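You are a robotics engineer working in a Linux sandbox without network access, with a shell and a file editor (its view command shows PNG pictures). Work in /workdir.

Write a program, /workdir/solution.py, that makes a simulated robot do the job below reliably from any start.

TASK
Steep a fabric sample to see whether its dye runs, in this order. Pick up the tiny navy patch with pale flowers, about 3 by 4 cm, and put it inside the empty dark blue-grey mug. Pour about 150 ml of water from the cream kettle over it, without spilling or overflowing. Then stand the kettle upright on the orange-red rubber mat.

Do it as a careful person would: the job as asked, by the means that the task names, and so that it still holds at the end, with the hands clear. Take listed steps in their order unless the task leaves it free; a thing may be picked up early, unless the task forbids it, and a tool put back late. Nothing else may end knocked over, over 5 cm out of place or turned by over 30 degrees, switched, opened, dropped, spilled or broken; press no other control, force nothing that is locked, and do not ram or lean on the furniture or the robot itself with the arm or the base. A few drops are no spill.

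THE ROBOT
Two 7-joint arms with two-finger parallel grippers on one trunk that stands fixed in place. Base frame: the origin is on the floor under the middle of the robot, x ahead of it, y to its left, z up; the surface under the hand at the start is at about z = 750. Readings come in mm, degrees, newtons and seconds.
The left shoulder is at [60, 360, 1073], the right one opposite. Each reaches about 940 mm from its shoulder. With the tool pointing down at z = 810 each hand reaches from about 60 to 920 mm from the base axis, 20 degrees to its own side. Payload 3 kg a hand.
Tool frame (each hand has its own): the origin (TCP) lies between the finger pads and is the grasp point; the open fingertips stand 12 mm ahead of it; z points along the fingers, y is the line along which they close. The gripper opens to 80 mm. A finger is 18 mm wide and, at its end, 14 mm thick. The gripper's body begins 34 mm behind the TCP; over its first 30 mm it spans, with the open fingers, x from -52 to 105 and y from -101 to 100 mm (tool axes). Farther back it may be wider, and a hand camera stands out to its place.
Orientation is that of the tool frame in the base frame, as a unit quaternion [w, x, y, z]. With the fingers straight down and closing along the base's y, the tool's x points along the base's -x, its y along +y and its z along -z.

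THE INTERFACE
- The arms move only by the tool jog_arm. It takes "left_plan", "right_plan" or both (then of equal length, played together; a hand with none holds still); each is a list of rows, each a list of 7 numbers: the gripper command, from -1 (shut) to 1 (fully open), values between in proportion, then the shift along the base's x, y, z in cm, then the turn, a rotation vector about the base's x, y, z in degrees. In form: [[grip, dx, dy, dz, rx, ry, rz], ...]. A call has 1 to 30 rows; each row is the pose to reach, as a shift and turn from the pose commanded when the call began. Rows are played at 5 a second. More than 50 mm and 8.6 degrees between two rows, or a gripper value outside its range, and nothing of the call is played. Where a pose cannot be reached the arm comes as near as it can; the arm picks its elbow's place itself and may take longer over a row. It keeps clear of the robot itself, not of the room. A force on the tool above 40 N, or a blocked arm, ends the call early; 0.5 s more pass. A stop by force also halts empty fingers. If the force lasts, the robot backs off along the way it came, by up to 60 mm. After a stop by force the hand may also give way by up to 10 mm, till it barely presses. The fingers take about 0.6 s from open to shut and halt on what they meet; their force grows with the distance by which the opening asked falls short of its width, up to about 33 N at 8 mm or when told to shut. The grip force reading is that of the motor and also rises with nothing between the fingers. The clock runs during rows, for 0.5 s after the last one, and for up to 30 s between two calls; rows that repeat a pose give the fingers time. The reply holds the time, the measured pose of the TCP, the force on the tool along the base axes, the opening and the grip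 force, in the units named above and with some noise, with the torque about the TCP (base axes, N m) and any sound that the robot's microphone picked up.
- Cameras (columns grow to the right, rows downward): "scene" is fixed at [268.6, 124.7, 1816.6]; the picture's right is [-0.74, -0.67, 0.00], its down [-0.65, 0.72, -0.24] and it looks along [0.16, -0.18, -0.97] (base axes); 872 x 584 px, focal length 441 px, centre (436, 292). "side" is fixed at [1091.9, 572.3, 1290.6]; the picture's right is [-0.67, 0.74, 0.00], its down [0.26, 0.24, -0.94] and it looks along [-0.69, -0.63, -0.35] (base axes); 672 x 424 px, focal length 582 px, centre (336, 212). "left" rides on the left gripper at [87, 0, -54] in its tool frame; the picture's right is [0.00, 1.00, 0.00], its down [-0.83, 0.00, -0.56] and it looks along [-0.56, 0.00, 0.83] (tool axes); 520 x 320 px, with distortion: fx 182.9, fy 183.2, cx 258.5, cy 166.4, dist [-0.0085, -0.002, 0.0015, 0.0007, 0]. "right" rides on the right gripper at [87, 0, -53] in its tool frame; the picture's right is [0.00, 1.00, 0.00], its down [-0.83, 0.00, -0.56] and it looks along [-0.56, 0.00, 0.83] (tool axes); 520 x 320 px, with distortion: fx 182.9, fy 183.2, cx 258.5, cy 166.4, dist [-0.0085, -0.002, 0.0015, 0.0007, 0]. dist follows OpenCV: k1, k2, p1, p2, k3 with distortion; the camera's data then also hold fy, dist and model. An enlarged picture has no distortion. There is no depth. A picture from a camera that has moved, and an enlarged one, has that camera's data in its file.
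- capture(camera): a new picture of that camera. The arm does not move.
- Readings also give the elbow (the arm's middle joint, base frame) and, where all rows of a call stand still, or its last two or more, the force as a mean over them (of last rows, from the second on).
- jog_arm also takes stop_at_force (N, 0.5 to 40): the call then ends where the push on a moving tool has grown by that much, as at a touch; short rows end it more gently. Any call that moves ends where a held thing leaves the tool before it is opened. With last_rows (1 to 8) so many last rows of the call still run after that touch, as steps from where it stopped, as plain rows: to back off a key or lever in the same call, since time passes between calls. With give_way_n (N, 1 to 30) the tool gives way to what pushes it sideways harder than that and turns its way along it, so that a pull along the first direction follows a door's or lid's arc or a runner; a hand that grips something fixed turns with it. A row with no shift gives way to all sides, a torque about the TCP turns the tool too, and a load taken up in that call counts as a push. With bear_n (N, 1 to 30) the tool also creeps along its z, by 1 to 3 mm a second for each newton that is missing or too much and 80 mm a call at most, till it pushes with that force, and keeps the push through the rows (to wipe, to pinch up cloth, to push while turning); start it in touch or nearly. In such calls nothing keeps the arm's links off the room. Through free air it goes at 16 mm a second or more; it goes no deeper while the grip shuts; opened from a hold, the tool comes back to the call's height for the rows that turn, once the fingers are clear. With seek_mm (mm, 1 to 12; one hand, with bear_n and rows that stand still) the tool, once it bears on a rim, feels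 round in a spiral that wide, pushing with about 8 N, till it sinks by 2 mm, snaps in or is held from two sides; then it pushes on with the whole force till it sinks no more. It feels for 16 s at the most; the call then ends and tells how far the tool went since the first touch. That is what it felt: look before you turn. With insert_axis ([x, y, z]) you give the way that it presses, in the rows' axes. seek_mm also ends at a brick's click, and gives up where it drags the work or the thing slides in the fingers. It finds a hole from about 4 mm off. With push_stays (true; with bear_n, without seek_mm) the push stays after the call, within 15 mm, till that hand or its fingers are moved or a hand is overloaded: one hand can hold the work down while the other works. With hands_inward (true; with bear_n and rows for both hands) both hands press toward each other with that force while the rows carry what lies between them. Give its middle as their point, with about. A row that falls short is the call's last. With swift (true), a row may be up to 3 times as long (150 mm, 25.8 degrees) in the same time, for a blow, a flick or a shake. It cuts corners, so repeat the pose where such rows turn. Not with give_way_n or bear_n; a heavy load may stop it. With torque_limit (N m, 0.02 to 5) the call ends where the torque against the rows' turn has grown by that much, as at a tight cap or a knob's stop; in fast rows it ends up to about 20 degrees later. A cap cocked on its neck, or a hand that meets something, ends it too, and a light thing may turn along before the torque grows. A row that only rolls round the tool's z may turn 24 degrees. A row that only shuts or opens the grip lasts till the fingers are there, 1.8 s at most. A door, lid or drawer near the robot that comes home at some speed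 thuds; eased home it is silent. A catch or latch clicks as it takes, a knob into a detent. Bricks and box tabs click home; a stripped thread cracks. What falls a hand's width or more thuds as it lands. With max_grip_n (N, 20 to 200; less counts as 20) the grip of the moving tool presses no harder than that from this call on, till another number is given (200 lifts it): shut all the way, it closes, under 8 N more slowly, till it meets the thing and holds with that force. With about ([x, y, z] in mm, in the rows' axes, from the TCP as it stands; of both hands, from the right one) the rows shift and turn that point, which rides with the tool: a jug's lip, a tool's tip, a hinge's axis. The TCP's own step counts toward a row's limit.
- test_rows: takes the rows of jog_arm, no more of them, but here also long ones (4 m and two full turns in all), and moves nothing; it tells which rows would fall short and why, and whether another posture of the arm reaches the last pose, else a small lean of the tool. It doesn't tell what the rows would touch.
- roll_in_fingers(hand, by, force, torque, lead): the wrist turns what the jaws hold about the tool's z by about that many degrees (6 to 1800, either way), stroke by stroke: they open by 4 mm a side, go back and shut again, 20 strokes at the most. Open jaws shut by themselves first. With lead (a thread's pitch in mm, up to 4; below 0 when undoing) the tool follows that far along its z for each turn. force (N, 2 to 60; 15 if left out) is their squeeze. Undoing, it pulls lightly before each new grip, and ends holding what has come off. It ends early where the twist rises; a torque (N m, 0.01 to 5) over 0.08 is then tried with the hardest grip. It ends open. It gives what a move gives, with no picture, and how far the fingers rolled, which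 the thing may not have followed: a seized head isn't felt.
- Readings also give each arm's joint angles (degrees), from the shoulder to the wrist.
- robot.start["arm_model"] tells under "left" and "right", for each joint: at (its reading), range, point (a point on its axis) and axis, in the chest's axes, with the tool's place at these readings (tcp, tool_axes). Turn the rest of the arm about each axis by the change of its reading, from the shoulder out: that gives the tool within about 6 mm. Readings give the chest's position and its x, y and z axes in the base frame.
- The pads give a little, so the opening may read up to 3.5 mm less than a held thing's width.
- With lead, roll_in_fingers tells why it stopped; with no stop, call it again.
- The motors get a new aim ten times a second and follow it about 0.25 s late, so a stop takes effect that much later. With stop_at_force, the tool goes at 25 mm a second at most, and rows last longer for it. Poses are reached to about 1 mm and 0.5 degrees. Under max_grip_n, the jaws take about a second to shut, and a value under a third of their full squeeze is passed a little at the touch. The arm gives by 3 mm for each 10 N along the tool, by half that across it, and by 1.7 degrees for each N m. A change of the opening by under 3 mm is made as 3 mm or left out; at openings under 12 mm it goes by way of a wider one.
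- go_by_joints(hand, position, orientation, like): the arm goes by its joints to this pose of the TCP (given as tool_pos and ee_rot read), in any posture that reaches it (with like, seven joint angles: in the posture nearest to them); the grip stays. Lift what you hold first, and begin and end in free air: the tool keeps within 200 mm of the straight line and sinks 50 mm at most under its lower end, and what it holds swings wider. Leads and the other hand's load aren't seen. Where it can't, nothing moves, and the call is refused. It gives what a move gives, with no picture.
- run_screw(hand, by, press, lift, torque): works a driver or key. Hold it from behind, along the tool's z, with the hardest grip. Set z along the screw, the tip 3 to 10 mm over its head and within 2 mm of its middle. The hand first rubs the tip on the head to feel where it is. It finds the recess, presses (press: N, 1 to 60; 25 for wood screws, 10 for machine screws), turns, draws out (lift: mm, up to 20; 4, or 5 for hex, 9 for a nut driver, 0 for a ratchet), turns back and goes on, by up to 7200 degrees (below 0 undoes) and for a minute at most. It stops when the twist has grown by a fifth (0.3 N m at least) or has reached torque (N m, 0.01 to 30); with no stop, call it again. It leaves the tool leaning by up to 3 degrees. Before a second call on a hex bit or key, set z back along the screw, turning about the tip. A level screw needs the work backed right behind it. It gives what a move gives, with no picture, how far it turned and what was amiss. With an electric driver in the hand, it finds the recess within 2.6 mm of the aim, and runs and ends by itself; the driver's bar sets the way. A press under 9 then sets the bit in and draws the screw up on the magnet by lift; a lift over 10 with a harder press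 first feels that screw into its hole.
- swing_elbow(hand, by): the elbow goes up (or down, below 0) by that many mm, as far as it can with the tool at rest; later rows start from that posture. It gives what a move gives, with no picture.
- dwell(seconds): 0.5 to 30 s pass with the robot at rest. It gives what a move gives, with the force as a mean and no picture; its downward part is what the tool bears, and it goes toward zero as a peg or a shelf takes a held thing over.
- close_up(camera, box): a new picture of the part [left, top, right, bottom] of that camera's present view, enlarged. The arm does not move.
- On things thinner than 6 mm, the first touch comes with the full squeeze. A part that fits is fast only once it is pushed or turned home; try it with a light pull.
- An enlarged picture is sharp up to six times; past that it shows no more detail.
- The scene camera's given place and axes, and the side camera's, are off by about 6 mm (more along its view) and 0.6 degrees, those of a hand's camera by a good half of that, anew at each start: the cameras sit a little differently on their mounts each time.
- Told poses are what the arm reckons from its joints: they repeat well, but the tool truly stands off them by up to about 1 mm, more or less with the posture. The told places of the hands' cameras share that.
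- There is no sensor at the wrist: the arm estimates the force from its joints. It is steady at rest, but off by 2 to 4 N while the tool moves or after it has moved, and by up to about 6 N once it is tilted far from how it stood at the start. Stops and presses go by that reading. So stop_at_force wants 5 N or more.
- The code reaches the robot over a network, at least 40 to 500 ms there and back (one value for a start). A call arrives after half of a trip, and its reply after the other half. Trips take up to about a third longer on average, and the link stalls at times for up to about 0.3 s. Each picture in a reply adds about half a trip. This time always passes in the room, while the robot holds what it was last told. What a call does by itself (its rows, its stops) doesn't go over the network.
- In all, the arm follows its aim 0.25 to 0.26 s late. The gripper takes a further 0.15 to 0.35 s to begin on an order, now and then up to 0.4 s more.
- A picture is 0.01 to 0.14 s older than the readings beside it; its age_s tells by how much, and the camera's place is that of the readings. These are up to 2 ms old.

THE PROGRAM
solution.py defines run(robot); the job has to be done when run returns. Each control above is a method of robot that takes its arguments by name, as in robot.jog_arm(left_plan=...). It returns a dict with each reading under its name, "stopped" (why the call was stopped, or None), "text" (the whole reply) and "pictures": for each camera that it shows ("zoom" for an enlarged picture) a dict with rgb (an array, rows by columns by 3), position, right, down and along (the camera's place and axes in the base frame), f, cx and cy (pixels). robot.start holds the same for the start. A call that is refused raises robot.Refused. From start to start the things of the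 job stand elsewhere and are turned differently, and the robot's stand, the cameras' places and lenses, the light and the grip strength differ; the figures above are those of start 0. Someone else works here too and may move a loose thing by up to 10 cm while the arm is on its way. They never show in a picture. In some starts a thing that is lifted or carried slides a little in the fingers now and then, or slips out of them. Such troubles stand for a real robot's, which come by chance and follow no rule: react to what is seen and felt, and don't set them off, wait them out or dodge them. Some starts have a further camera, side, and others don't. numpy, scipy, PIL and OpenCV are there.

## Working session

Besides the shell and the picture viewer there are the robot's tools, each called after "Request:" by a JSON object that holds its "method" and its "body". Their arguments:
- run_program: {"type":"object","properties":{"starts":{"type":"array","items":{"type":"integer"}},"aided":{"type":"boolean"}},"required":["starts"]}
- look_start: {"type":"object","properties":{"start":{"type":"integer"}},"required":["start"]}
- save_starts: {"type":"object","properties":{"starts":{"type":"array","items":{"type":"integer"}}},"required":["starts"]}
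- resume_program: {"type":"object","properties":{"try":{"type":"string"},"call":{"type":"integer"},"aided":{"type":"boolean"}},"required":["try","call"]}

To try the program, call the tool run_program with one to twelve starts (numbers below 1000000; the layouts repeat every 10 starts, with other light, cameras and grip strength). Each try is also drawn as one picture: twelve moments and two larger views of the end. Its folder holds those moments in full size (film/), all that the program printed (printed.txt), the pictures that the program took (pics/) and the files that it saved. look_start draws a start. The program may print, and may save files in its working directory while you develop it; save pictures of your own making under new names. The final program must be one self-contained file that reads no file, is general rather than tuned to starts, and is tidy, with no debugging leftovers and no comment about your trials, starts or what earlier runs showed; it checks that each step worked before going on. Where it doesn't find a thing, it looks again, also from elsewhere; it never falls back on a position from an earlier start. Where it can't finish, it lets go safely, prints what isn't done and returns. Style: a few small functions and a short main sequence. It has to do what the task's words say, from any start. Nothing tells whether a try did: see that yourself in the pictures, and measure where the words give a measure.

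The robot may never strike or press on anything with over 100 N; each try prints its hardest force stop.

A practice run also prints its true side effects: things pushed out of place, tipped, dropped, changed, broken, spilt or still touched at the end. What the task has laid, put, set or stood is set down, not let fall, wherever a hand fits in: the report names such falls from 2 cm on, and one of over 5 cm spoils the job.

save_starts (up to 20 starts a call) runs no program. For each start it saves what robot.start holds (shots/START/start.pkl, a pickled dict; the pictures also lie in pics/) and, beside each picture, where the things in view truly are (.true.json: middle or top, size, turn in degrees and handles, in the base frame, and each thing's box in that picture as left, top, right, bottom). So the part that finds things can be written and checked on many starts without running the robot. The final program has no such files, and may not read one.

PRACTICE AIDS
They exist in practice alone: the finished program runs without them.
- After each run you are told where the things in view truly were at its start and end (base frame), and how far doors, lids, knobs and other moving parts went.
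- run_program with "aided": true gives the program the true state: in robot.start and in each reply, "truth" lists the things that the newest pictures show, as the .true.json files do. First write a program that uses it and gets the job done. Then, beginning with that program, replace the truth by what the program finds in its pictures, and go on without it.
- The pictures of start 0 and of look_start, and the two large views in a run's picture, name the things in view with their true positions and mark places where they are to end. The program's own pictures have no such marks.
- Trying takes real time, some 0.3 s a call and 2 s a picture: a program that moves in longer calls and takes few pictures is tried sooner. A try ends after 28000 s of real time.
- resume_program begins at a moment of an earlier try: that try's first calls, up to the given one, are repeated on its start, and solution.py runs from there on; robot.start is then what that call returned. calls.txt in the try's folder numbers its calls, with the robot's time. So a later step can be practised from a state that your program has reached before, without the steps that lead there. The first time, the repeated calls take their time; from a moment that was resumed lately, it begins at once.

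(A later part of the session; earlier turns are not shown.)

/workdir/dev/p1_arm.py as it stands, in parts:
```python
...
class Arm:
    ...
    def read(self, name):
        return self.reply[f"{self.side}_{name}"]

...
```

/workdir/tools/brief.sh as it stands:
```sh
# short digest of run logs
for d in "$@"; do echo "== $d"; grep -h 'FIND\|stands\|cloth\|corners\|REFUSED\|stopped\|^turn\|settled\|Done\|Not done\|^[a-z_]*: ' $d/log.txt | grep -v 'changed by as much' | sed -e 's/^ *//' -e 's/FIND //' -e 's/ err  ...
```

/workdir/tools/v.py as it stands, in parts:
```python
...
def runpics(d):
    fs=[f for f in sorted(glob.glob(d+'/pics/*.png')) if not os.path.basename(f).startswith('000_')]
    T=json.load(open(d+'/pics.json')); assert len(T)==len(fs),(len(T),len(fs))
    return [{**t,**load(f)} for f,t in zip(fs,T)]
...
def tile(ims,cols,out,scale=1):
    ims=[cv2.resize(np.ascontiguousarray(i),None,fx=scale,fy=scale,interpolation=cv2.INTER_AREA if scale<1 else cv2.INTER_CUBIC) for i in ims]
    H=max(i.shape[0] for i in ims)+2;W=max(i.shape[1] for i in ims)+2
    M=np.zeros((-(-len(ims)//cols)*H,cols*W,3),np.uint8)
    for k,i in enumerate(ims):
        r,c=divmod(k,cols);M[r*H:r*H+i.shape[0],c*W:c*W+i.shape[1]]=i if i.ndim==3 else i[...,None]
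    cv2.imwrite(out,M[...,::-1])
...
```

```bash
cd /workdir && sh tools/brief.sh runs/011_start35 | cut -c1-900; sh tools/brief.sh runs/011_start3[06789]; grep -h '^t ' runs/011_start37/log.txt | tail -14 | paste -sd'|'; cat > /tmp/t.py <<'EOF'
exec(open('/workdir/tools/v.py').read())
ims=[]
for r in sorted(glob.glob('runs/01[01]*')):
    P=[p for p in runpics(r) if 'drop_in_mug' in p['who']]
    ims.append(P[0]['rgb'][60:320,100:420])
tile(ims,5,'view/a.png',1)
EOF
python /tmp/t.py
```

```text
== runs/011_start35
patch [1,0,0] ([498,-232],90)|mug [0.88,0.33,0.18] ([764,-131],0)|kettle [0.78,0.13] ([388,355],-179)|mat [0.99] ([351,-61],180)|mug [0.75,0.25,0.11] ([786,-124],0)|cloth 0.0|patch [1,0,0] ([520,-227],84)|patch [1,0.49,0] ([521,-228],84)|mug [0.2,0.16] None|put_patch_in_mug: the mug is no longer where it was|mug [0.73,0.33,0.12] ([786,-124],0)|cloth 0.0|patch [0.2,0,0] None|patch [0,0,0] None|mug [0.89,0.33,0.17] ([764,-131],0)|kettle [0.78,0.15] ([388,355],-179)|mat [0.99] ([351,-61],180)|patch [0.3,0.08,0.07] None|patch [0,0,0] None|patch [0.07,0,0] None|patch [0.3,0,0] None|patch [0.02,0,0] None|patch [0.26,0.08,0.02] None|put_patch_in_mug: the patch was not found|mug [0.76,0.27,0.14] ([786,-124],0)|cloth 0.0|patch [0,0,0] None|mug [0.88,0.33,0.17] ([764,-131],0)|kettle [0.78,0.14] ([388,355],-179)|mat [0.99] ([351,-61],180)|patch [0.3,0.06,0.02] None|patch [0,0,0] None|patch [0.52,0.
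== runs/011_start30
patch [1,0.84,0.36] ([512,-230],90)|mug [0.78,0.19,0.16] ([775,-129],0)|kettle [0.75,0.72,0.63] ([84,28],35)|mat [0.99] ([365,-61],180)|mug [0.74,0.22,0.13] ([787,-124],0)|cloth 0.0|patch [1,0,0] ([522,-227],87)|patch [1,0,0] ([524,-230],90)|mug [0.76,0.19,0.14] ([788,-126],0)|mug [0.74,0.36,0.1] ([787,-124],0)|cloth 0.209|mug [0.77,0.25,0.11] ([787,-124],0)|kettle [] None|patch [0.87,0.83,0.24] ([446,335],163)|mug [0.78,0.19,0.18] ([775,-129],0)|kettle [0.71,0.63,0.59] ([402,231],119)|mat [0.98] ([365,-61],180)|kettle [0.82] ([409,235],121)|turn left 0 157 129|54 pic 12 left pour_water>take_kettle>turn_kettle>kettle_stands None|stands 0.76 [2.4 3.4 0. 0. 0. 0.1]|kettle [0.79] ([412,235],-109)|turn right 0 27 27|68 pic 14 right pour_water>take_kettle>turn_kettle>kettle_stands None|stands 0.72 [-0.8 1.6 0. 0. 0. -1.2]|kettle [0.85] ([415,234],-83)|82 pic 16 right pour_water>take_kettle>kettle_stands None|stands 0.78 [-2.9 -6.4 0. 0. 0. -0.3]|84 pic 17 right pour_water>take_kettle>kettle_stands None|stands 0.7 [-4.6 -6.1 0. 0. 0. -0.3]|88 pic 18 right pour_water>take_kettle>kettle_stands None|stands 0.68 [-3.2 -5.2 0. -0. 0. 0.8]|mug [0.7] ([786,-131],0)|settled 156 tilt 83 pictures 37|mat [0.96] ([374,-58],180)|corners [1. 1. 1. 1.]|164 pic 57 right stand_kettle_on_mat>kettle_stands None|stands 0.73 [-5.6 0.1 0. 0. 0. -1. ]|corners [1. 1. 1. 1.]|Done.
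== runs/011_start36
patch [1,0.72,0] ([512,-172],90)|mug [0.82,0.22,0.14] ([775,-69],0)|kettle [0.74,0.56,0.5] ([428,376],-101)|mat [0.99] ([361,-3],180)|mug [0.81,0.3,0.21] ([787,-77],0)|cloth 0.0|patch [1,0,0] ([522,-179],87)|patch [1,0,0] ([522,-181],87)|mug [0.78,0.16,0.1] ([786,-78],0)|mug [0.82,0.35,0.1] ([786,-77],0)|cloth 0.244|mug [0.82,0.35,0.1] ([786,-77],0)|kettle [0.65,0.12] ([437,363],-99)|52 pic 10 right pour_water>take_kettle>kettle_stands None|stands 0.75 [-7.9 0.5 0. 0. 0. -2.6]|54 pic 11 right pour_water>take_kettle>kettle_stands None|stands 0.72 [-11.2 -0.3 0. 0. 0. -2.1]|58 pic 12 right pour_water>take_kettle>kettle_stands None|stands 0.76 [-2.6 0.1 0. -0. -0. -0.9]|mug [0.83,0.23,0.14] ([784,-81],0)|settled 148 tilt 83 pictures 40|mat [0.98] ([375,-14],180)|corners [1. 1. 1. 1.]|137 pic 54 right stand_kettle_on_mat>kettle_stands None|stands 0.76 [-5.5 0.4 0. 0. 0. -0.2]|corners [1. 1. 1. 1.]|Done.
== runs/011_start37
patch [1,0.92,0] ([520,-184],90)|mug [0.82,0.2,0.11] ([785,-82],0)|kettle [0.71,0.59,0.55] ([441,333],-115)|mat [0.99] ([372,-15],180)|mug [0.64,0.16,0.12] ([786,-77],0)|cloth 0.0|patch [1,0,0] ([522,-180],90)|patch [1,0,0] ([520,-180],90)|mug [0.74,0.15,0.12] ([785,-77],0)|mug [0.74,0.35,0.09] ([786,-77],0)|cloth 0.254|mug [0.67,0.34,0.09] ([786,-77],0)|kettle [0.66,0.25] ([436,332],-113)|turn right 0 30 30|52 pic 10 right pour_water>take_kettle>turn_kettle>kettle_stands None|stands 0.77 [-5.8 2.5 0. 0. 0. -1.6]|kettle [0.6,0.27] ([435,334],-82)|66 pic 12 right pour_water>take_kettle>kettle_stands None|stands 0.74 [-7.3 -1.7 0. 0. 0. -0.8]|68 pic 13 right pour_water>take_kettle>kettle_stands None|stands 0.75 [-10. 0.2 0. 0. 0. -1.2]|72 pic 14 right pour_water>take_kettle>kettle_stands None|stands 0.75 [-3.2 0.4 0. 0. 0. -0.7]|mug [0.85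,0.18,0.13] ([784,-78],0)|settled 166 tilt 82 pictures 37|mat [0.99] ([370,-10],180)|corners [1. 1. 1. 1.]|147 pic 53 right stand_kettle_on_mat>kettle_stands None|stands 0.71 [-6.2 2. 0. 0. 0. -1. ]|corners [1. 1. 1. 1.]|Done.
== runs/011_start38
patch [1,0.07,0] ([518,-232],90)|mug [0.88,0.22,0.12] ([782,-131],0)|kettle [0.85,-0.11] ([359,207],-167)|mat [0.98] ([369,-60],179)|mug [0.88,0.18,0.16] ([785,-125],0)|cloth 0.0|patch [1,0.07,0] ([520,-229],85)|patch [1,0,0] ([522,-230],84)|mug [0.83,0.2] ([787,-126],0)|mug [0.89,0.35] ([785,-126],0)|cloth 0.243|mug [0.89] ([785,-126],0)|kettle [0.73] ([354,202],-166)|turn right 0 83 83|52 pic 10 right pour_water>take_kettle>turn_kettle>kettle_stands None|stands 0.77 [-6.9 -1. 0. 0. 0. -1.7]|kettle [0.76] ([352,197],-81)|66 pic 12 right pour_water>take_kettle>kettle_stands None|stands 0.75 [-10.3 2.4 0. 0. 0. -2.6]|68 pic 13 right pour_water>take_kettle>kettle_stands None|stands 0.7 [-12.8 3.5 0. 0. 0. -2.8]|72 pic 14 right pour_water>take_kettle>kettle_stands None|stands 0.77 [-0.1 2.2 0. 0. -0. -2.9]|mug [0.86,0.26,0.11] ([780,-130],0)|settled 156 tilt 83 pictures 37|mat [0.98] ([367,-68],180)|corners [1. 1. 1. 1.]|147 pic 53 right stand_kettle_on_mat>kettle_stands None|stands 0.8 [-4.7 1.3 0. 0. 0. -1.7]|corners [1. 1. 1. 1.]|Done.
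== runs/011_start39
patch [1,0.25,0] ([530,-178],90)|mug [0.92,0.23,0.13] ([795,-75],0)|kettle [0.71,-0.13] ([302,377],-6)|mat [0.99] ([381,-7],180)|mug [0.82,0.17,0.12] ([788,-78],0)|cloth 0.0|patch [1,0,0] ([524,-181],90)|patch [1,0,0] ([522,-184],90)|mug [0.8,0.11,0.11] ([788,-80],0)|mug [0.84,0.36,0.09] ([788,-78],0)|cloth 0.152|mug [0.84,0.35,0.1] ([788,-78],0)|kettle [0.88,0.52] ([290,371],-6)|49 go_by_joints REFUSED it found no way there; nothing moved|50 go_by_joints REFUSED it found no way there; nothing moved|turn left 180 -77 -77|54 pic 10 left pour_water>take_kettle>turn_kettle>kettle_stands None|stands 0.88 [-0.1 4.2 0. 0. 0. -0.3]|kettle [0.9,0.61] ([288,370],-82)|67 pic 12 right pour_water>take_kettle>kettle_stands None|stands 0.8 [-5. -0.3 0. 0. 0. -0.4]|69 pic 13 right pour_water>take_kettle>kettle_stands None|stands 0.82 [-10.6 -1. 0. 0. 0. -0.4]|73 pic 14 right pour_water>take_kettle>kettle_stands None|stands 0.83 [-1.4 -1.6 0. -0. 0. 0.2]|mug [0.88,0.19,0.18] ([781,-78],0)|settled 151 tilt 83 pictures 38|mat [0.98] ([370,-12],180)|corners [1. 1. 1. 1.]|149 pic 54 right stand_kettle_on_mat>kettle_stands None|stands 0.85 [-10.4 -0.9 0. 0. 0. 0. ]|corners [1. 1. 1. 1.]|Done.
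t 141.9 tilt 76 ml 49 gain 5.7|t 141.9 tilt 76 ml 43 gain 0.0|t 143.9 tilt 77 ml 56 gain 3.5|t 145.6 tilt 78 ml 85 gain 20.9|t 145.6 tilt 78 ml 89 gain 16.4|t 145.6 tilt 78 ml 88 gain 1.3|t 147.1 tilt 79 ml 104 gain 7.5|t 147.1 tilt 79 ml 108 gain 10.2|t 147.1 tilt 79 ml 112 gain 4.2|t 148.3 tilt 80 ml 118 gain 5.0|t 149.4 tilt 81 ml 137 gain 12.5|t 149.4 tilt 81 ml 139 gain 10.4|t 149.4 tilt 81 ml 145 gain 3.8|t 150.8 tilt 82 ml 158 gain 9.3
```

View /workdir/view/a.png

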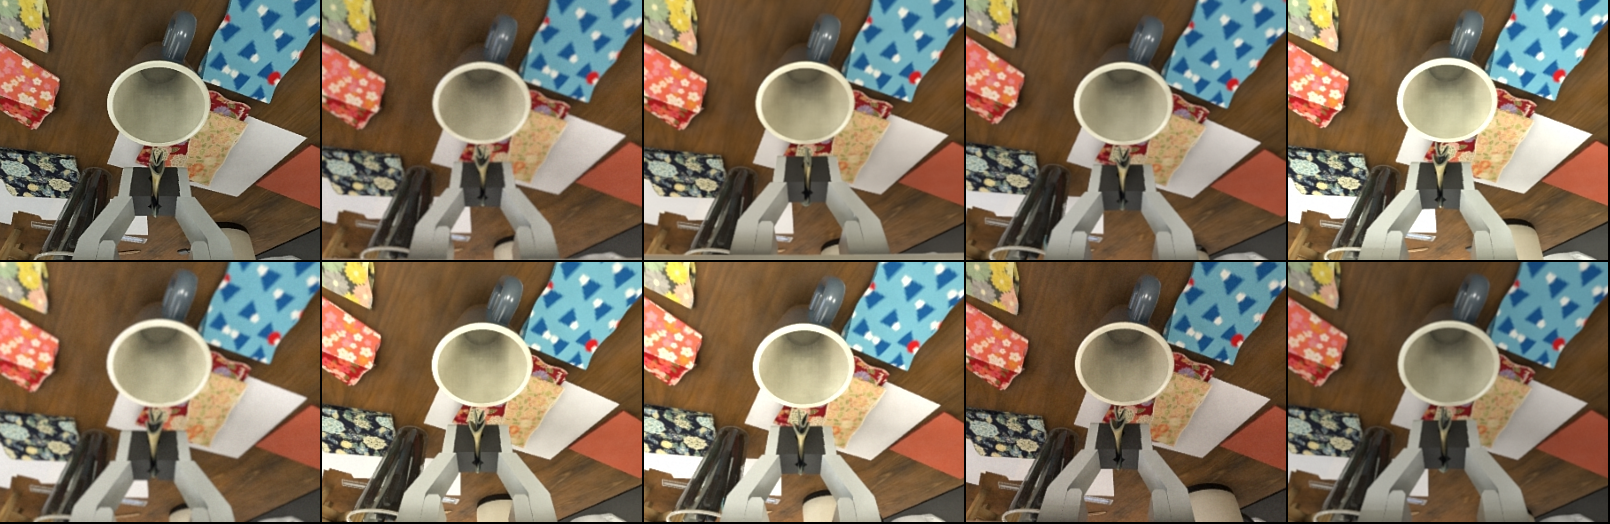

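```bash
cd /workdir && cat build.sh && wc -l dev/*.py && cat dev/p0_head.py dev/p1_arm.py
```

```text
cd /workdir; cat dev/p0_head.py dev/p1_arm.py dev/p2_see.py dev/p3_job.py dev/p9_log.py > solution.py; cd /tmp && python -c "exec(open('/workdir/solution.py').read())"
   80 dev/base.py
   15 dev/e1.py
   17 dev/e2.py
   28 dev/e3.py
   55 dev/e4.py
   27 dev/e5.py
   27 dev/kin.py
  109 dev/p0_head.py
  113 dev/p1_arm.py
  202 dev/p2_see.py
   21 dev/p2_stub.py
  121 dev/p3_data.py
  289 dev/p3_job.py
   48 dev/p9_log.py
 1152 total
"""Steep a fabric patch: patch into the mug, 150 ml of water over it, kettle onto the mat.

Lengths are in mm and angles in degrees; poses are 4x4 matrices in the base frame.
The right arm does the work. The left one lends its camera and may turn the kettle.
"""
from itertools import pairwise, product, takewhile

import cv2
import numpy as np
from scipy.optimize import minimize
from scipy.spatial.transform import Rotation

WANTED_ML = 150.0
TABLE = 750.0
CLEAR = TABLE + 300  # a hand at this height passes over the kettle
CARRY = TABLE + 320  # the hand's height with the kettle, whose foot then passes over the pen cup
WORK_X, WORK_Y = (170, 980), (-520, 620)  # what the arms reach of the table
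MAT_TOP, MAT_SIZE = TABLE + 6, (240, 120)
RIM, RIM_OUTER, RIM_INNER = TABLE + 102, 40.0, 35.6  # the mug, a cone inside
MUG_DEPTH, MUG_FLOOR = 96.0, 24.6
CAMERA, CAMERA_PITCH = np.array([87.0, 0, -53.5]), 34.3  # a hand's camera in its tool frame
WRIST_RANGE = (-185, 109)  # the last joint's, less a margin


class Unfinished(Exception):
    """A step that could not be done."""


def require(condition, otherwise):
    if not condition:
        raise Unfinished(otherwise)


# ---------------------------------------------------------------- geometry

def shift(x, y, z):
    pose = np.eye(4)
    pose[:3, 3] = x, y, z
    return pose


def turn(axis, angle):
    pose = np.eye(4)
    pose[:3, :3] = Rotation.from_euler(axis, angle, degrees=True).as_matrix()
    return pose


def raised(pose, z):
    return shift(0, 0, max(0, z - pose[2, 3])) @ pose


def carry(pose, points):
    return np.asarray(points, float) @ pose[:3, :3].T + pose[:3, 3]


def bearing(vector):
    return np.degrees(np.arctan2(vector[1], vector[0]))


def wrap(angle, low=-180):
    return (angle - low) % 360 + low


def apart(a, b):
    return np.linalg.norm((a - b)[:2, 3])


def gap(a, b):
    """The shift and the rotation vector that lead from pose a to pose b."""
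    return b[:3, 3] - a[:3, 3], Rotation.from_matrix(b[:3, :3] @ a[:3, :3].T).as_rotvec(degrees=True)


def blend(a, b, share):
    move, spin = gap(a, b)
    pose = shift(*(a[:3, 3] + share * move))
    pose[:3, :3] = Rotation.from_rotvec(share * spin, degrees=True).as_matrix() @ a[:3, :3]
    return pose


def circle(radius, z=0.0, start=0, end=360, count=24):
    angles = np.radians(np.linspace(start, end, count, endpoint=False))
    return np.column_stack([radius * np.cos(angles), radius * np.sin(angles), np.full(count, z)])


def downward(point, yaw, lean=0.0):
    """Fingers down, the camera on the side that yaw names, the fingers leaning toward that side."""
    return shift(*point) @ turn("z", yaw) @ turn("y", -lean) @ turn("x", 180)


def viewpoint(distance, slant, yaw, lean):
    """The hand's pose whose camera looks at the origin from above, or at a slant along x."""
    return turn("y", -slant) @ downward((0, 0, distance), yaw, lean) @ shift(*-CAMERA)


# The kettle's frame stands in the middle of its foot, with x toward the handle.
# It is drawn from convex parts, in one channel each for black, for cream and for the air beside the handle.
BLACK, CREAM, AIR = (255, 0, 0), (0, 255, 0), (0, 0, 255)
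BALL = np.vstack([circle(np.cos(a), np.sin(a), count=10) for a in np.radians([-70, -35, 0, 35, 70])])
BARS = list(pairwise([(66, 0, 184), (98, 0, 184), (115, 0, 176), (122, 0, 158),
                      (122, 0, 72), (115, 0, 55), (98, 0, 47), (78, 0, 47)]))
HALO = [(AIR, np.vstack([20 * BALL + a, 20 * BALL + b])) for a, b in BARS[:3]]
HANDLE = [(BLACK, np.vstack([11.5 * BALL + a, 11.5 * BALL + b])) for a, b in BARS]
BODY = [(BLACK, np.vstack([circle(78, 0), circle(78, 17)])), (CREAM, np.vstack([circle(76, 17), circle(60, 192)]))]
LID = [(BLACK, np.vstack([circle(60, 197), circle(60, 201), circle(35, 208), (-78, -5, 196), (-78, 5, 196)])),
       (BLACK, np.vstack([circle(12, 222), circle(10, 229), circle(5, 208)]) - [18, 0, 0])]
SPOUT, TOP_BAR = np.array([-82.0, 0, 196]), (84, 0, 184)
HOOK = downward((100, 0, 148), 180, 90)  # the hand, level, its fingertips shut behind the handle
HOOK_POSTURE = [-18, 57, 63, 126, 113, 39, -6]
HOOK_YAWS = (-105, -60)  # the ways the handle may point for the right arm to hook it


# ---------------------------------------------------------------- the arms

class Arm:
    """One arm, with the pose and the opening that it was last told."""

    def __init__(self, robot, side):
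        self.robot, self.side, self.reply = robot, side, robot.start
        self.sign = 1 if side == "right" else -1  # the left arm mirrors the right one
        self.shoulder = np.array(robot.start["arm_model"][side]["point"][0]) + robot.start["chest position"]
        self.goal, self.opening = self.pose(), 80.0

    def read(self, name):
        return self.reply[f"{self.side}_{name}"]

    def pose(self):
        pose = shift(*self.read("tool_pos"))
        pose[:3, :3] = Rotation.from_quat(np.roll(self.read("ee_rot"), -1)).as_matrix()
        return pose

    def outward(self, pose):
        return bearing(pose[:3, 3] - self.shoulder)

    def wrist(self, pose):
        """About how the last joint stands when the hand points down in this pose."""
        return wrap(self.sign * (180 - bearing(pose[:, 0]) + self.outward(pose)), np.mean(WRIST_RANGE) - 180)

    def plan(self, poses):
        gaps = [gap(self.goal, pose) for pose in poses]
        rows = [[self.opening / 40 - 1, *map(float, [*move / 10, *spin])] for move, spin in gaps]
        return {f"{self.side}_plan": rows}

    def reaches(self, *poses):
        return "short" not in self.robot.test_rows(**self.plan(poses))["text"]

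    def follow(self, *poses, step=40, twist=7, **options):
        """Moves through the poses, by step and twist a row at most; tells whether it arrived."""
        rows = []
        for a, b in pairwise((self.goal, *poses)):
            move, spin = map(np.linalg.norm, gap(a, b))
            count = int(np.ceil(max(move / step, spin / twist, 1) - 1e-6))
            rows += [blend(a, b, (k + 1) / count) for k in range(count)]
        for first in range(0, len(rows), 24):
            part = rows[first:first + 24]
            self.reply = self.robot.jog_arm(**self.plan(part), **options)
            move, spin = map(np.linalg.norm, gap(part[-1], self.pose()))
            if self.reply["stopped"] or move > 8 or spin > 4:
                self.goal = self.pose()
                return False
            self.goal = part[-1]
        return True

    def go(self, *poses, **options):
        require(self.follow(*poses, **options), self.reply["stopped"] or f"the {self.side} arm fell short")

    def grip(self, opening):
        self.opening = float(opening)
        self.follow(*[self.goal] * 3)
        return self.read("grip_width")

    def rise(self, z):
        if self.goal[2, 3] < z - 5:
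            self.follow(raised(self.goal, z), step=30)

    def swing(self, pose, posture=None):
        """Goes by the joints, elbow up unless a posture is given; tells whether the arm can."""
        posture = posture or [self.sign * self.outward(pose), 0, 0, 115, 0, 70, self.wrist(pose)]
        quaternion = np.roll(Rotation.from_matrix(pose[:3, :3]).as_quat(), 1)
        try:
            self.reply = self.robot.go_by_joints(hand=self.side, position=pose[:3, 3].tolist(),
                                                 orientation=quaternion.tolist(), like=list(map(float, posture)))
        except self.robot.Refused:
            return False
        self.goal = self.pose() if self.reply["stopped"] else pose
        require(not self.reply["stopped"], self.reply["stopped"])
        return True

    def travel(self, pose):
        """Goes to a pose, over what stands on the table; tells whether the arm can."""
        if np.allclose(pose, self.goal, atol=0.01):
            return True
        heights = [TABLE + 170]
        if apart(pose, self.goal) > 150:
            heights.insert(0, CLEAR)
        self.rise(heights[0])
        if not any(self.swing(raised(pose, z)) for z in heights):
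            return False
        return np.allclose(pose, self.goal) or self.reaches(pose) and self.follow(pose)

    def park(self):
        """Goes high up to its own side, fingers down."""
        self.travel(downward((380, self.shoulder[1] - self.sign * 180, TABLE + 450), 180))

    def look_down(self, spot, distance):
        """Puts the camera that far over a spot, at a slant if the arm is too short; tells whether it can."""
        over = shift(*spot[:3, 3]) @ turn("z", self.outward(spot))
        return any(self.travel(over @ viewpoint(distance, slant, self.sign * yaw, 25))
                   for slant in (0, 15, 30) for yaw in (300, 240))

    def picture(self, centre=None, radius=0.0):
        """A picture from the hand's camera, enlarged about centre if that is given."""
        if centre is None:
            return self.robot.capture(camera=self.side)["pictures"][self.side]
        camera = dict(self.robot.start["pictures"][self.side])
        view = self.pose() @ shift(*CAMERA) @ turn("y", -CAMERA_PITCH)
        camera.update(position=view[:3, 3], right=view[:3, 1], down=-view[:3, 0], along=view[:3, 2])
        half = max(27, radius * camera["f"] / ((centre[:3, 3] - view[:3, 3]) @ view[:3, 2]))
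        size = np.array(camera["rgb"].shape[1::-1])
        half = np.minimum(half * size / size[1], size / 2)
        middle = np.clip(project(camera, centre[:3, 3]), half, size - half)
        box = np.concatenate([middle - half, middle + half]).astype(int).tolist()
        return self.robot.close_up(camera=self.side, box=box)["pictures"]["zoom"]
```

```bash
cd /workdir && cat dev/p2_see.py
```

```text
# ---------------------------------------------------------------- pictures

def project(picture, points):
    offset = np.asarray(points, float) - picture["position"]
    depth = np.maximum(offset @ picture["along"], 1)
    x, y = offset @ picture["right"] / depth, offset @ picture["down"] / depth
    k1, k2, p1, p2, k3 = picture.get("dist", (0,) * 5)
    r = np.minimum(x * x + y * y, 4)
    radial = 1 + r * (k1 + r * (k2 + r * k3))
    x, y = x * radial + 2 * p1 * x * y + p2 * (r + 2 * x * x), y * radial + p1 * (r + 2 * y * y) + 2 * p2 * x * y
    return np.stack([picture["cx"] + picture["f"] * x, picture["cy"] + picture.get("fy", picture["f"]) * y], -1)


def colours(picture, points):
    """The logarithms of red, green and blue where a grid of points shows; NaN outside the picture."""
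    pixels = project(picture, points).astype(np.float32)
    rgb = cv2.remap(picture["rgb"].astype(np.float32), pixels, None, cv2.INTER_LINEAR, borderValue=(np.nan,) * 3)
    return np.log(rgb + 8)


def top_view(picture, z, step):
    """A grid of points over the table at the height z, and their colours."""
    x, y = np.meshgrid(np.arange(*WORK_X, step), np.arange(*WORK_Y, step))
    points = np.dstack([x, y, np.full(x.shape, z)])
    return points, colours(picture, points)


def evidence(*margins):
    """From -1 to 1: how well all the margins are kept. 0 where nothing is seen."""
    return np.nan_to_num(np.clip(np.min(margins, axis=0), -1, 1)).astype(np.float32)


def band(inner, outer, step):
    """A filter that takes the mean over a ring."""
    axis = np.arange(-(outer // step) - 1, outer // step + 2) * step
    radius = np.hypot(*np.meshgrid(axis, axis))
    weights = np.clip(np.minimum(radius - inner, outer - radius) / step + 0.5, 0, 1)
    return weights / weights.sum()


def peaks(points, scores, count, least=0.0):
    """The points at the highest separate maxima of a map of scores."""
    tops = np.argwhere((scores >= cv2.dilate(scores, np.ones((25, 25)))) & (scores > least))
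    return [points[row, column] for row, column in tops[np.argsort(-scores[tuple(tops.T)])[:count]]]


def refine(score, pose, steps):
    """Shifts and turns a pose in its own axes, in those of the six ways that have a step, to its best score."""
    ways = np.diag(steps)[np.nonzero(steps)]

    def moved(amounts):
        change = amounts @ ways
        return pose @ shift(*change[:3]) @ turn("xyz", change[3:])
    simplex = np.vstack([np.zeros(len(ways)), np.eye(len(ways))])
    best = minimize(lambda amounts: -score(moved(amounts)), simplex[0], method="Nelder-Mead",
                    options=dict(initial_simplex=simplex, xatol=0.03, fatol=0.01))
    return -best.fun, moved(best.x)


def best_of(fits, least):
    score, pose = max(fits, key=lambda fit: fit[0], default=(-np.inf, None))
    NOTE.append(sorted([round(float(f[0]),2) for f in fits])[::-1][:3])
    return pose if score >= least else None
NOTE=[]

def onto_height(picture, pose, z):
    """Slides a pose along the line of sight to the height z."""
    sight = pose[:3, 3] - picture["position"]
    return shift(*sight * (z - pose[2, 3]) / sight[2]) @ pose


# ---------------------------------------------------------------- the things

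def find_patch(picture):
    """A small thing, partly navy and partly pale, on a plain ground. Its x is its long side."""
    points, seen = top_view(picture, TABLE + 4, 1)
    coded = (np.nan_to_num(seen) * 45).astype(np.uint8)
    odd = np.linalg.norm(seen - cv2.medianBlur(coded, 81) / 45, axis=-1) > 0.55
    odd = cv2.morphologyEx(odd.astype(np.uint8), cv2.MORPH_CLOSE, np.ones((5, 5)))
    odd = cv2.morphologyEx(odd, cv2.MORPH_OPEN, np.ones((5, 5)))
    fits = []
    for outline in cv2.findContours(odd, cv2.RETR_EXTERNAL, cv2.CHAIN_APPROX_NONE)[0]:
        (column, row), sides, angle = cv2.minAreaRect(outline)
        if not (8 < min(sides) < 42 and 18 < max(sides) < 55):
            continue
        inside = cv2.drawContours(np.zeros_like(odd), [outline], 0, 1, -1)
        around = cv2.dilate(inside, np.ones((31, 31))) > cv2.dilate(inside, np.ones((7, 7)))
        red, green, blue = seen[inside > 0].T
        navy = np.mean((abs(blue - red - 0.12) < 0.42) & (green < np.log(80)))
        pale = np.mean((green > np.log(110)) & (abs(red - green - 0.1) < 0.2))
        ground = np.nanmedian(seen[around], axis=0)
        plain = np.mean(np.linalg.norm(seen[around] - ground, axis=-1) < 0.45) * (ground[2] < ground[0] + 0.25)
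        pose = shift(*points[0, 0] + [column, row, 0]) @ turn("z", angle + 90 * (sides[1] > sides[0]))
        fits.append((min(navy / 0.08, pale / 0.15, 1) * plain, pose))
    return best_of(fits, 0.6)


def fit_rim(picture, guess):
    """The score and the pose of a pale ring as large as the mug's rim, near a guess."""
    rings = np.array([circle(r, count=90) for r in (RIM_INNER - 1.2, RIM_INNER + 1.2, RIM_OUTER - 1.2, RIM_OUTER + 1.2)])

    def score(pose):
        wall, inner, outer, beyond = colours(picture, carry(pose, rings)).mean(-1)
        return np.nansum(np.tanh(4 * (inner - wall)) + np.tanh(2 * (outer - beyond))) / 180
    return refine(score, guess, [2, 2, 6, 0, 0, 0])


def find_mug(picture):
    """A pale ring at the height of the mug's rim, with an even, pale wall inside."""
    points, seen = top_view(picture, RIM, 1.5)
    light = np.nan_to_num(seen.mean(-1), nan=np.log(100))
    rim, wall, beyond = (cv2.filter2D(light, -1, band(r - 2, r + 2, 1.5)) for r in (38, 31, 45))
    fits = [fit_rim(picture, shift(*point)) for point in peaks(points, np.minimum(rim - wall, (rim - beyond) / 2), 3)]
    mug = best_of([fit for fit in fits if abs(fit[1][2, 3] - RIM) < 0.06 * (picture["position"][2] - RIM)], 0.3)
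    return None if mug is None else onto_height(picture, mug, RIM)


def orange(seen):
    red, green, blue = np.moveaxis(seen, -1, 0)
    return (red - green > 0.4) & (red - 2 * green + blue > 0.12)


def find_mat(picture):
    """An orange-red rectangle of the mat's size. Its x is its long side."""
    points, seen = top_view(picture, MAT_TOP, 2)
    mask = cv2.morphologyEx(cv2.medianBlur(orange(seen).astype(np.uint8), 5), cv2.MORPH_OPEN, np.ones((15, 15)))
    fits = []
    for outline in cv2.findContours(mask, cv2.RETR_EXTERNAL, cv2.CHAIN_APPROX_NONE)[0]:
        middle, sides, angle = cv2.minAreaRect(2 * outline)
        if np.allclose(sorted(sides, reverse=True), MAT_SIZE, atol=18):
            pose = shift(*points[0, 0] + [*middle, 0]) @ turn("z", angle + 90 * (sides[1] > sides[0]))
            fits.append((cv2.contourArea(2 * outline) / np.prod(sides), pose))
    return best_of(fits, 0.6)


def mat_lies(picture, mat):
    """Whether the mat's corners show in this pose; one may be hidden."""
    corners = [circle(4, count=8) + [x * 108, y * 48, 0] for x, y in product((-1, 1), repeat=2)]
    shown = orange(colours(picture, carry(mat, corners))).mean(axis=1)
    print('   corners',shown)
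    return np.sum(shown > 0.5) >= 3


def black(seen):
    return evidence((0.4 - abs(seen[..., 0] - seen[..., 2])) / 0.12, (np.log(115) - seen.mean(-1)) / 0.25)


def kettle_scorer(picture):
    """A function that tells how well the kettle's black and cream parts fit the picture in a given pose."""
    seen = np.log(cv2.GaussianBlur(picture["rgb"].astype(np.float32), (3, 3), 0) + 8)
    cream = evidence((0.6 - seen[..., 0] + seen[..., 2]) / 0.12, (seen.mean(-1) - np.log(75)) / 0.25)
    wanted = np.dstack([black(seen), cream, -0.6 * black(seen)])

    def score(pose):
        behind = carry(np.linalg.inv(pose), picture["position"])[0] > 0
        drawn = np.zeros(wanted.shape, np.uint8)
        for colour, corners in HALO + (BODY + HANDLE if behind else HANDLE + BODY) + LID:
            hull = cv2.convexHull((16 * project(picture, carry(pose, corners))).clip(-1e5, 1e5).astype(np.int32))
            cv2.fillConvexPoly(drawn, hull, colour, cv2.LINE_AA, 4)
        return np.vdot(drawn, wanted) / max(1, drawn.sum())
    return score


def find_kettle(picture):
    """A black disc at the height of the lid, about which the whole kettle fits."""
    points, seen = top_view(picture, TABLE + 203, 3)
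    discs = np.subtract(*(cv2.filter2D(black(seen), -1, band(*radii, 3)) for radii in ((0, 56), (66, 85))))
    score = kettle_scorer(picture)
    guesses = [max((shift(x, y, TABLE) @ turn("z", yaw) for yaw in range(0, 360, 8)), key=score)
               for x, y, _ in peaks(points, discs, 3, 1.0)]
    return best_of([refine(score, guess, [4, 4, 0, 0, 0, 4]) for guess in guesses], 0.55)


def holds_cloth(picture, mug):
    """Whether something of another colour than its floor lies in the mug."""
    rim = fit_rim(picture, mug)[1]
    seen = colours(picture, carry(rim, [circle(r, 6 - MUG_DEPTH, count=60) for r in range(6, 25)]))
    light, warm = seen.mean(-1), seen[..., 0] - seen[..., 2]
    share = np.mean((light < np.median(light) - 0.6) | (abs(warm - np.median(warm)) > 0.18))
    print('   cloth',round(share,3))
    return share > 0.03


def wall_tint(picture, rim):
    """How blue the mug's far wall is, for each half millimetre below the rim."""
    far = bearing(rim[:3, 3] - picture["position"])
    wall = [circle(np.interp(z, [0, MUG_DEPTH], [RIM_INNER, MUG_FLOOR]), -z, far - 50, far + 50, 60)
            for z in np.arange(0, MUG_DEPTH, 0.5)]
    seen = colours(picture, carry(rim, wall))
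    return np.median(seen[..., 2] - seen[..., 0], axis=1)


def water_in(tint):
    """The ml below the line where the wall has turned bluer; none if there is no such line."""
    step = np.convolve(tint, np.r_[np.ones(8), 0, 0, -np.ones(8)] / 8, "valid")
    line = 8 + np.argmax(step[8:])
    height = MUG_DEPTH - (line + 8.5) / 2
    radius = np.interp(height, [0, MUG_DEPTH], [MUG_FLOOR, RIM_INNER])
    print('   step',round(float(step[line]),3),'h',height)
    return (step[line] > 0.04) * np.pi * height * (radius ** 2 + radius * MUG_FLOOR + MUG_FLOOR ** 2) / 3000
```

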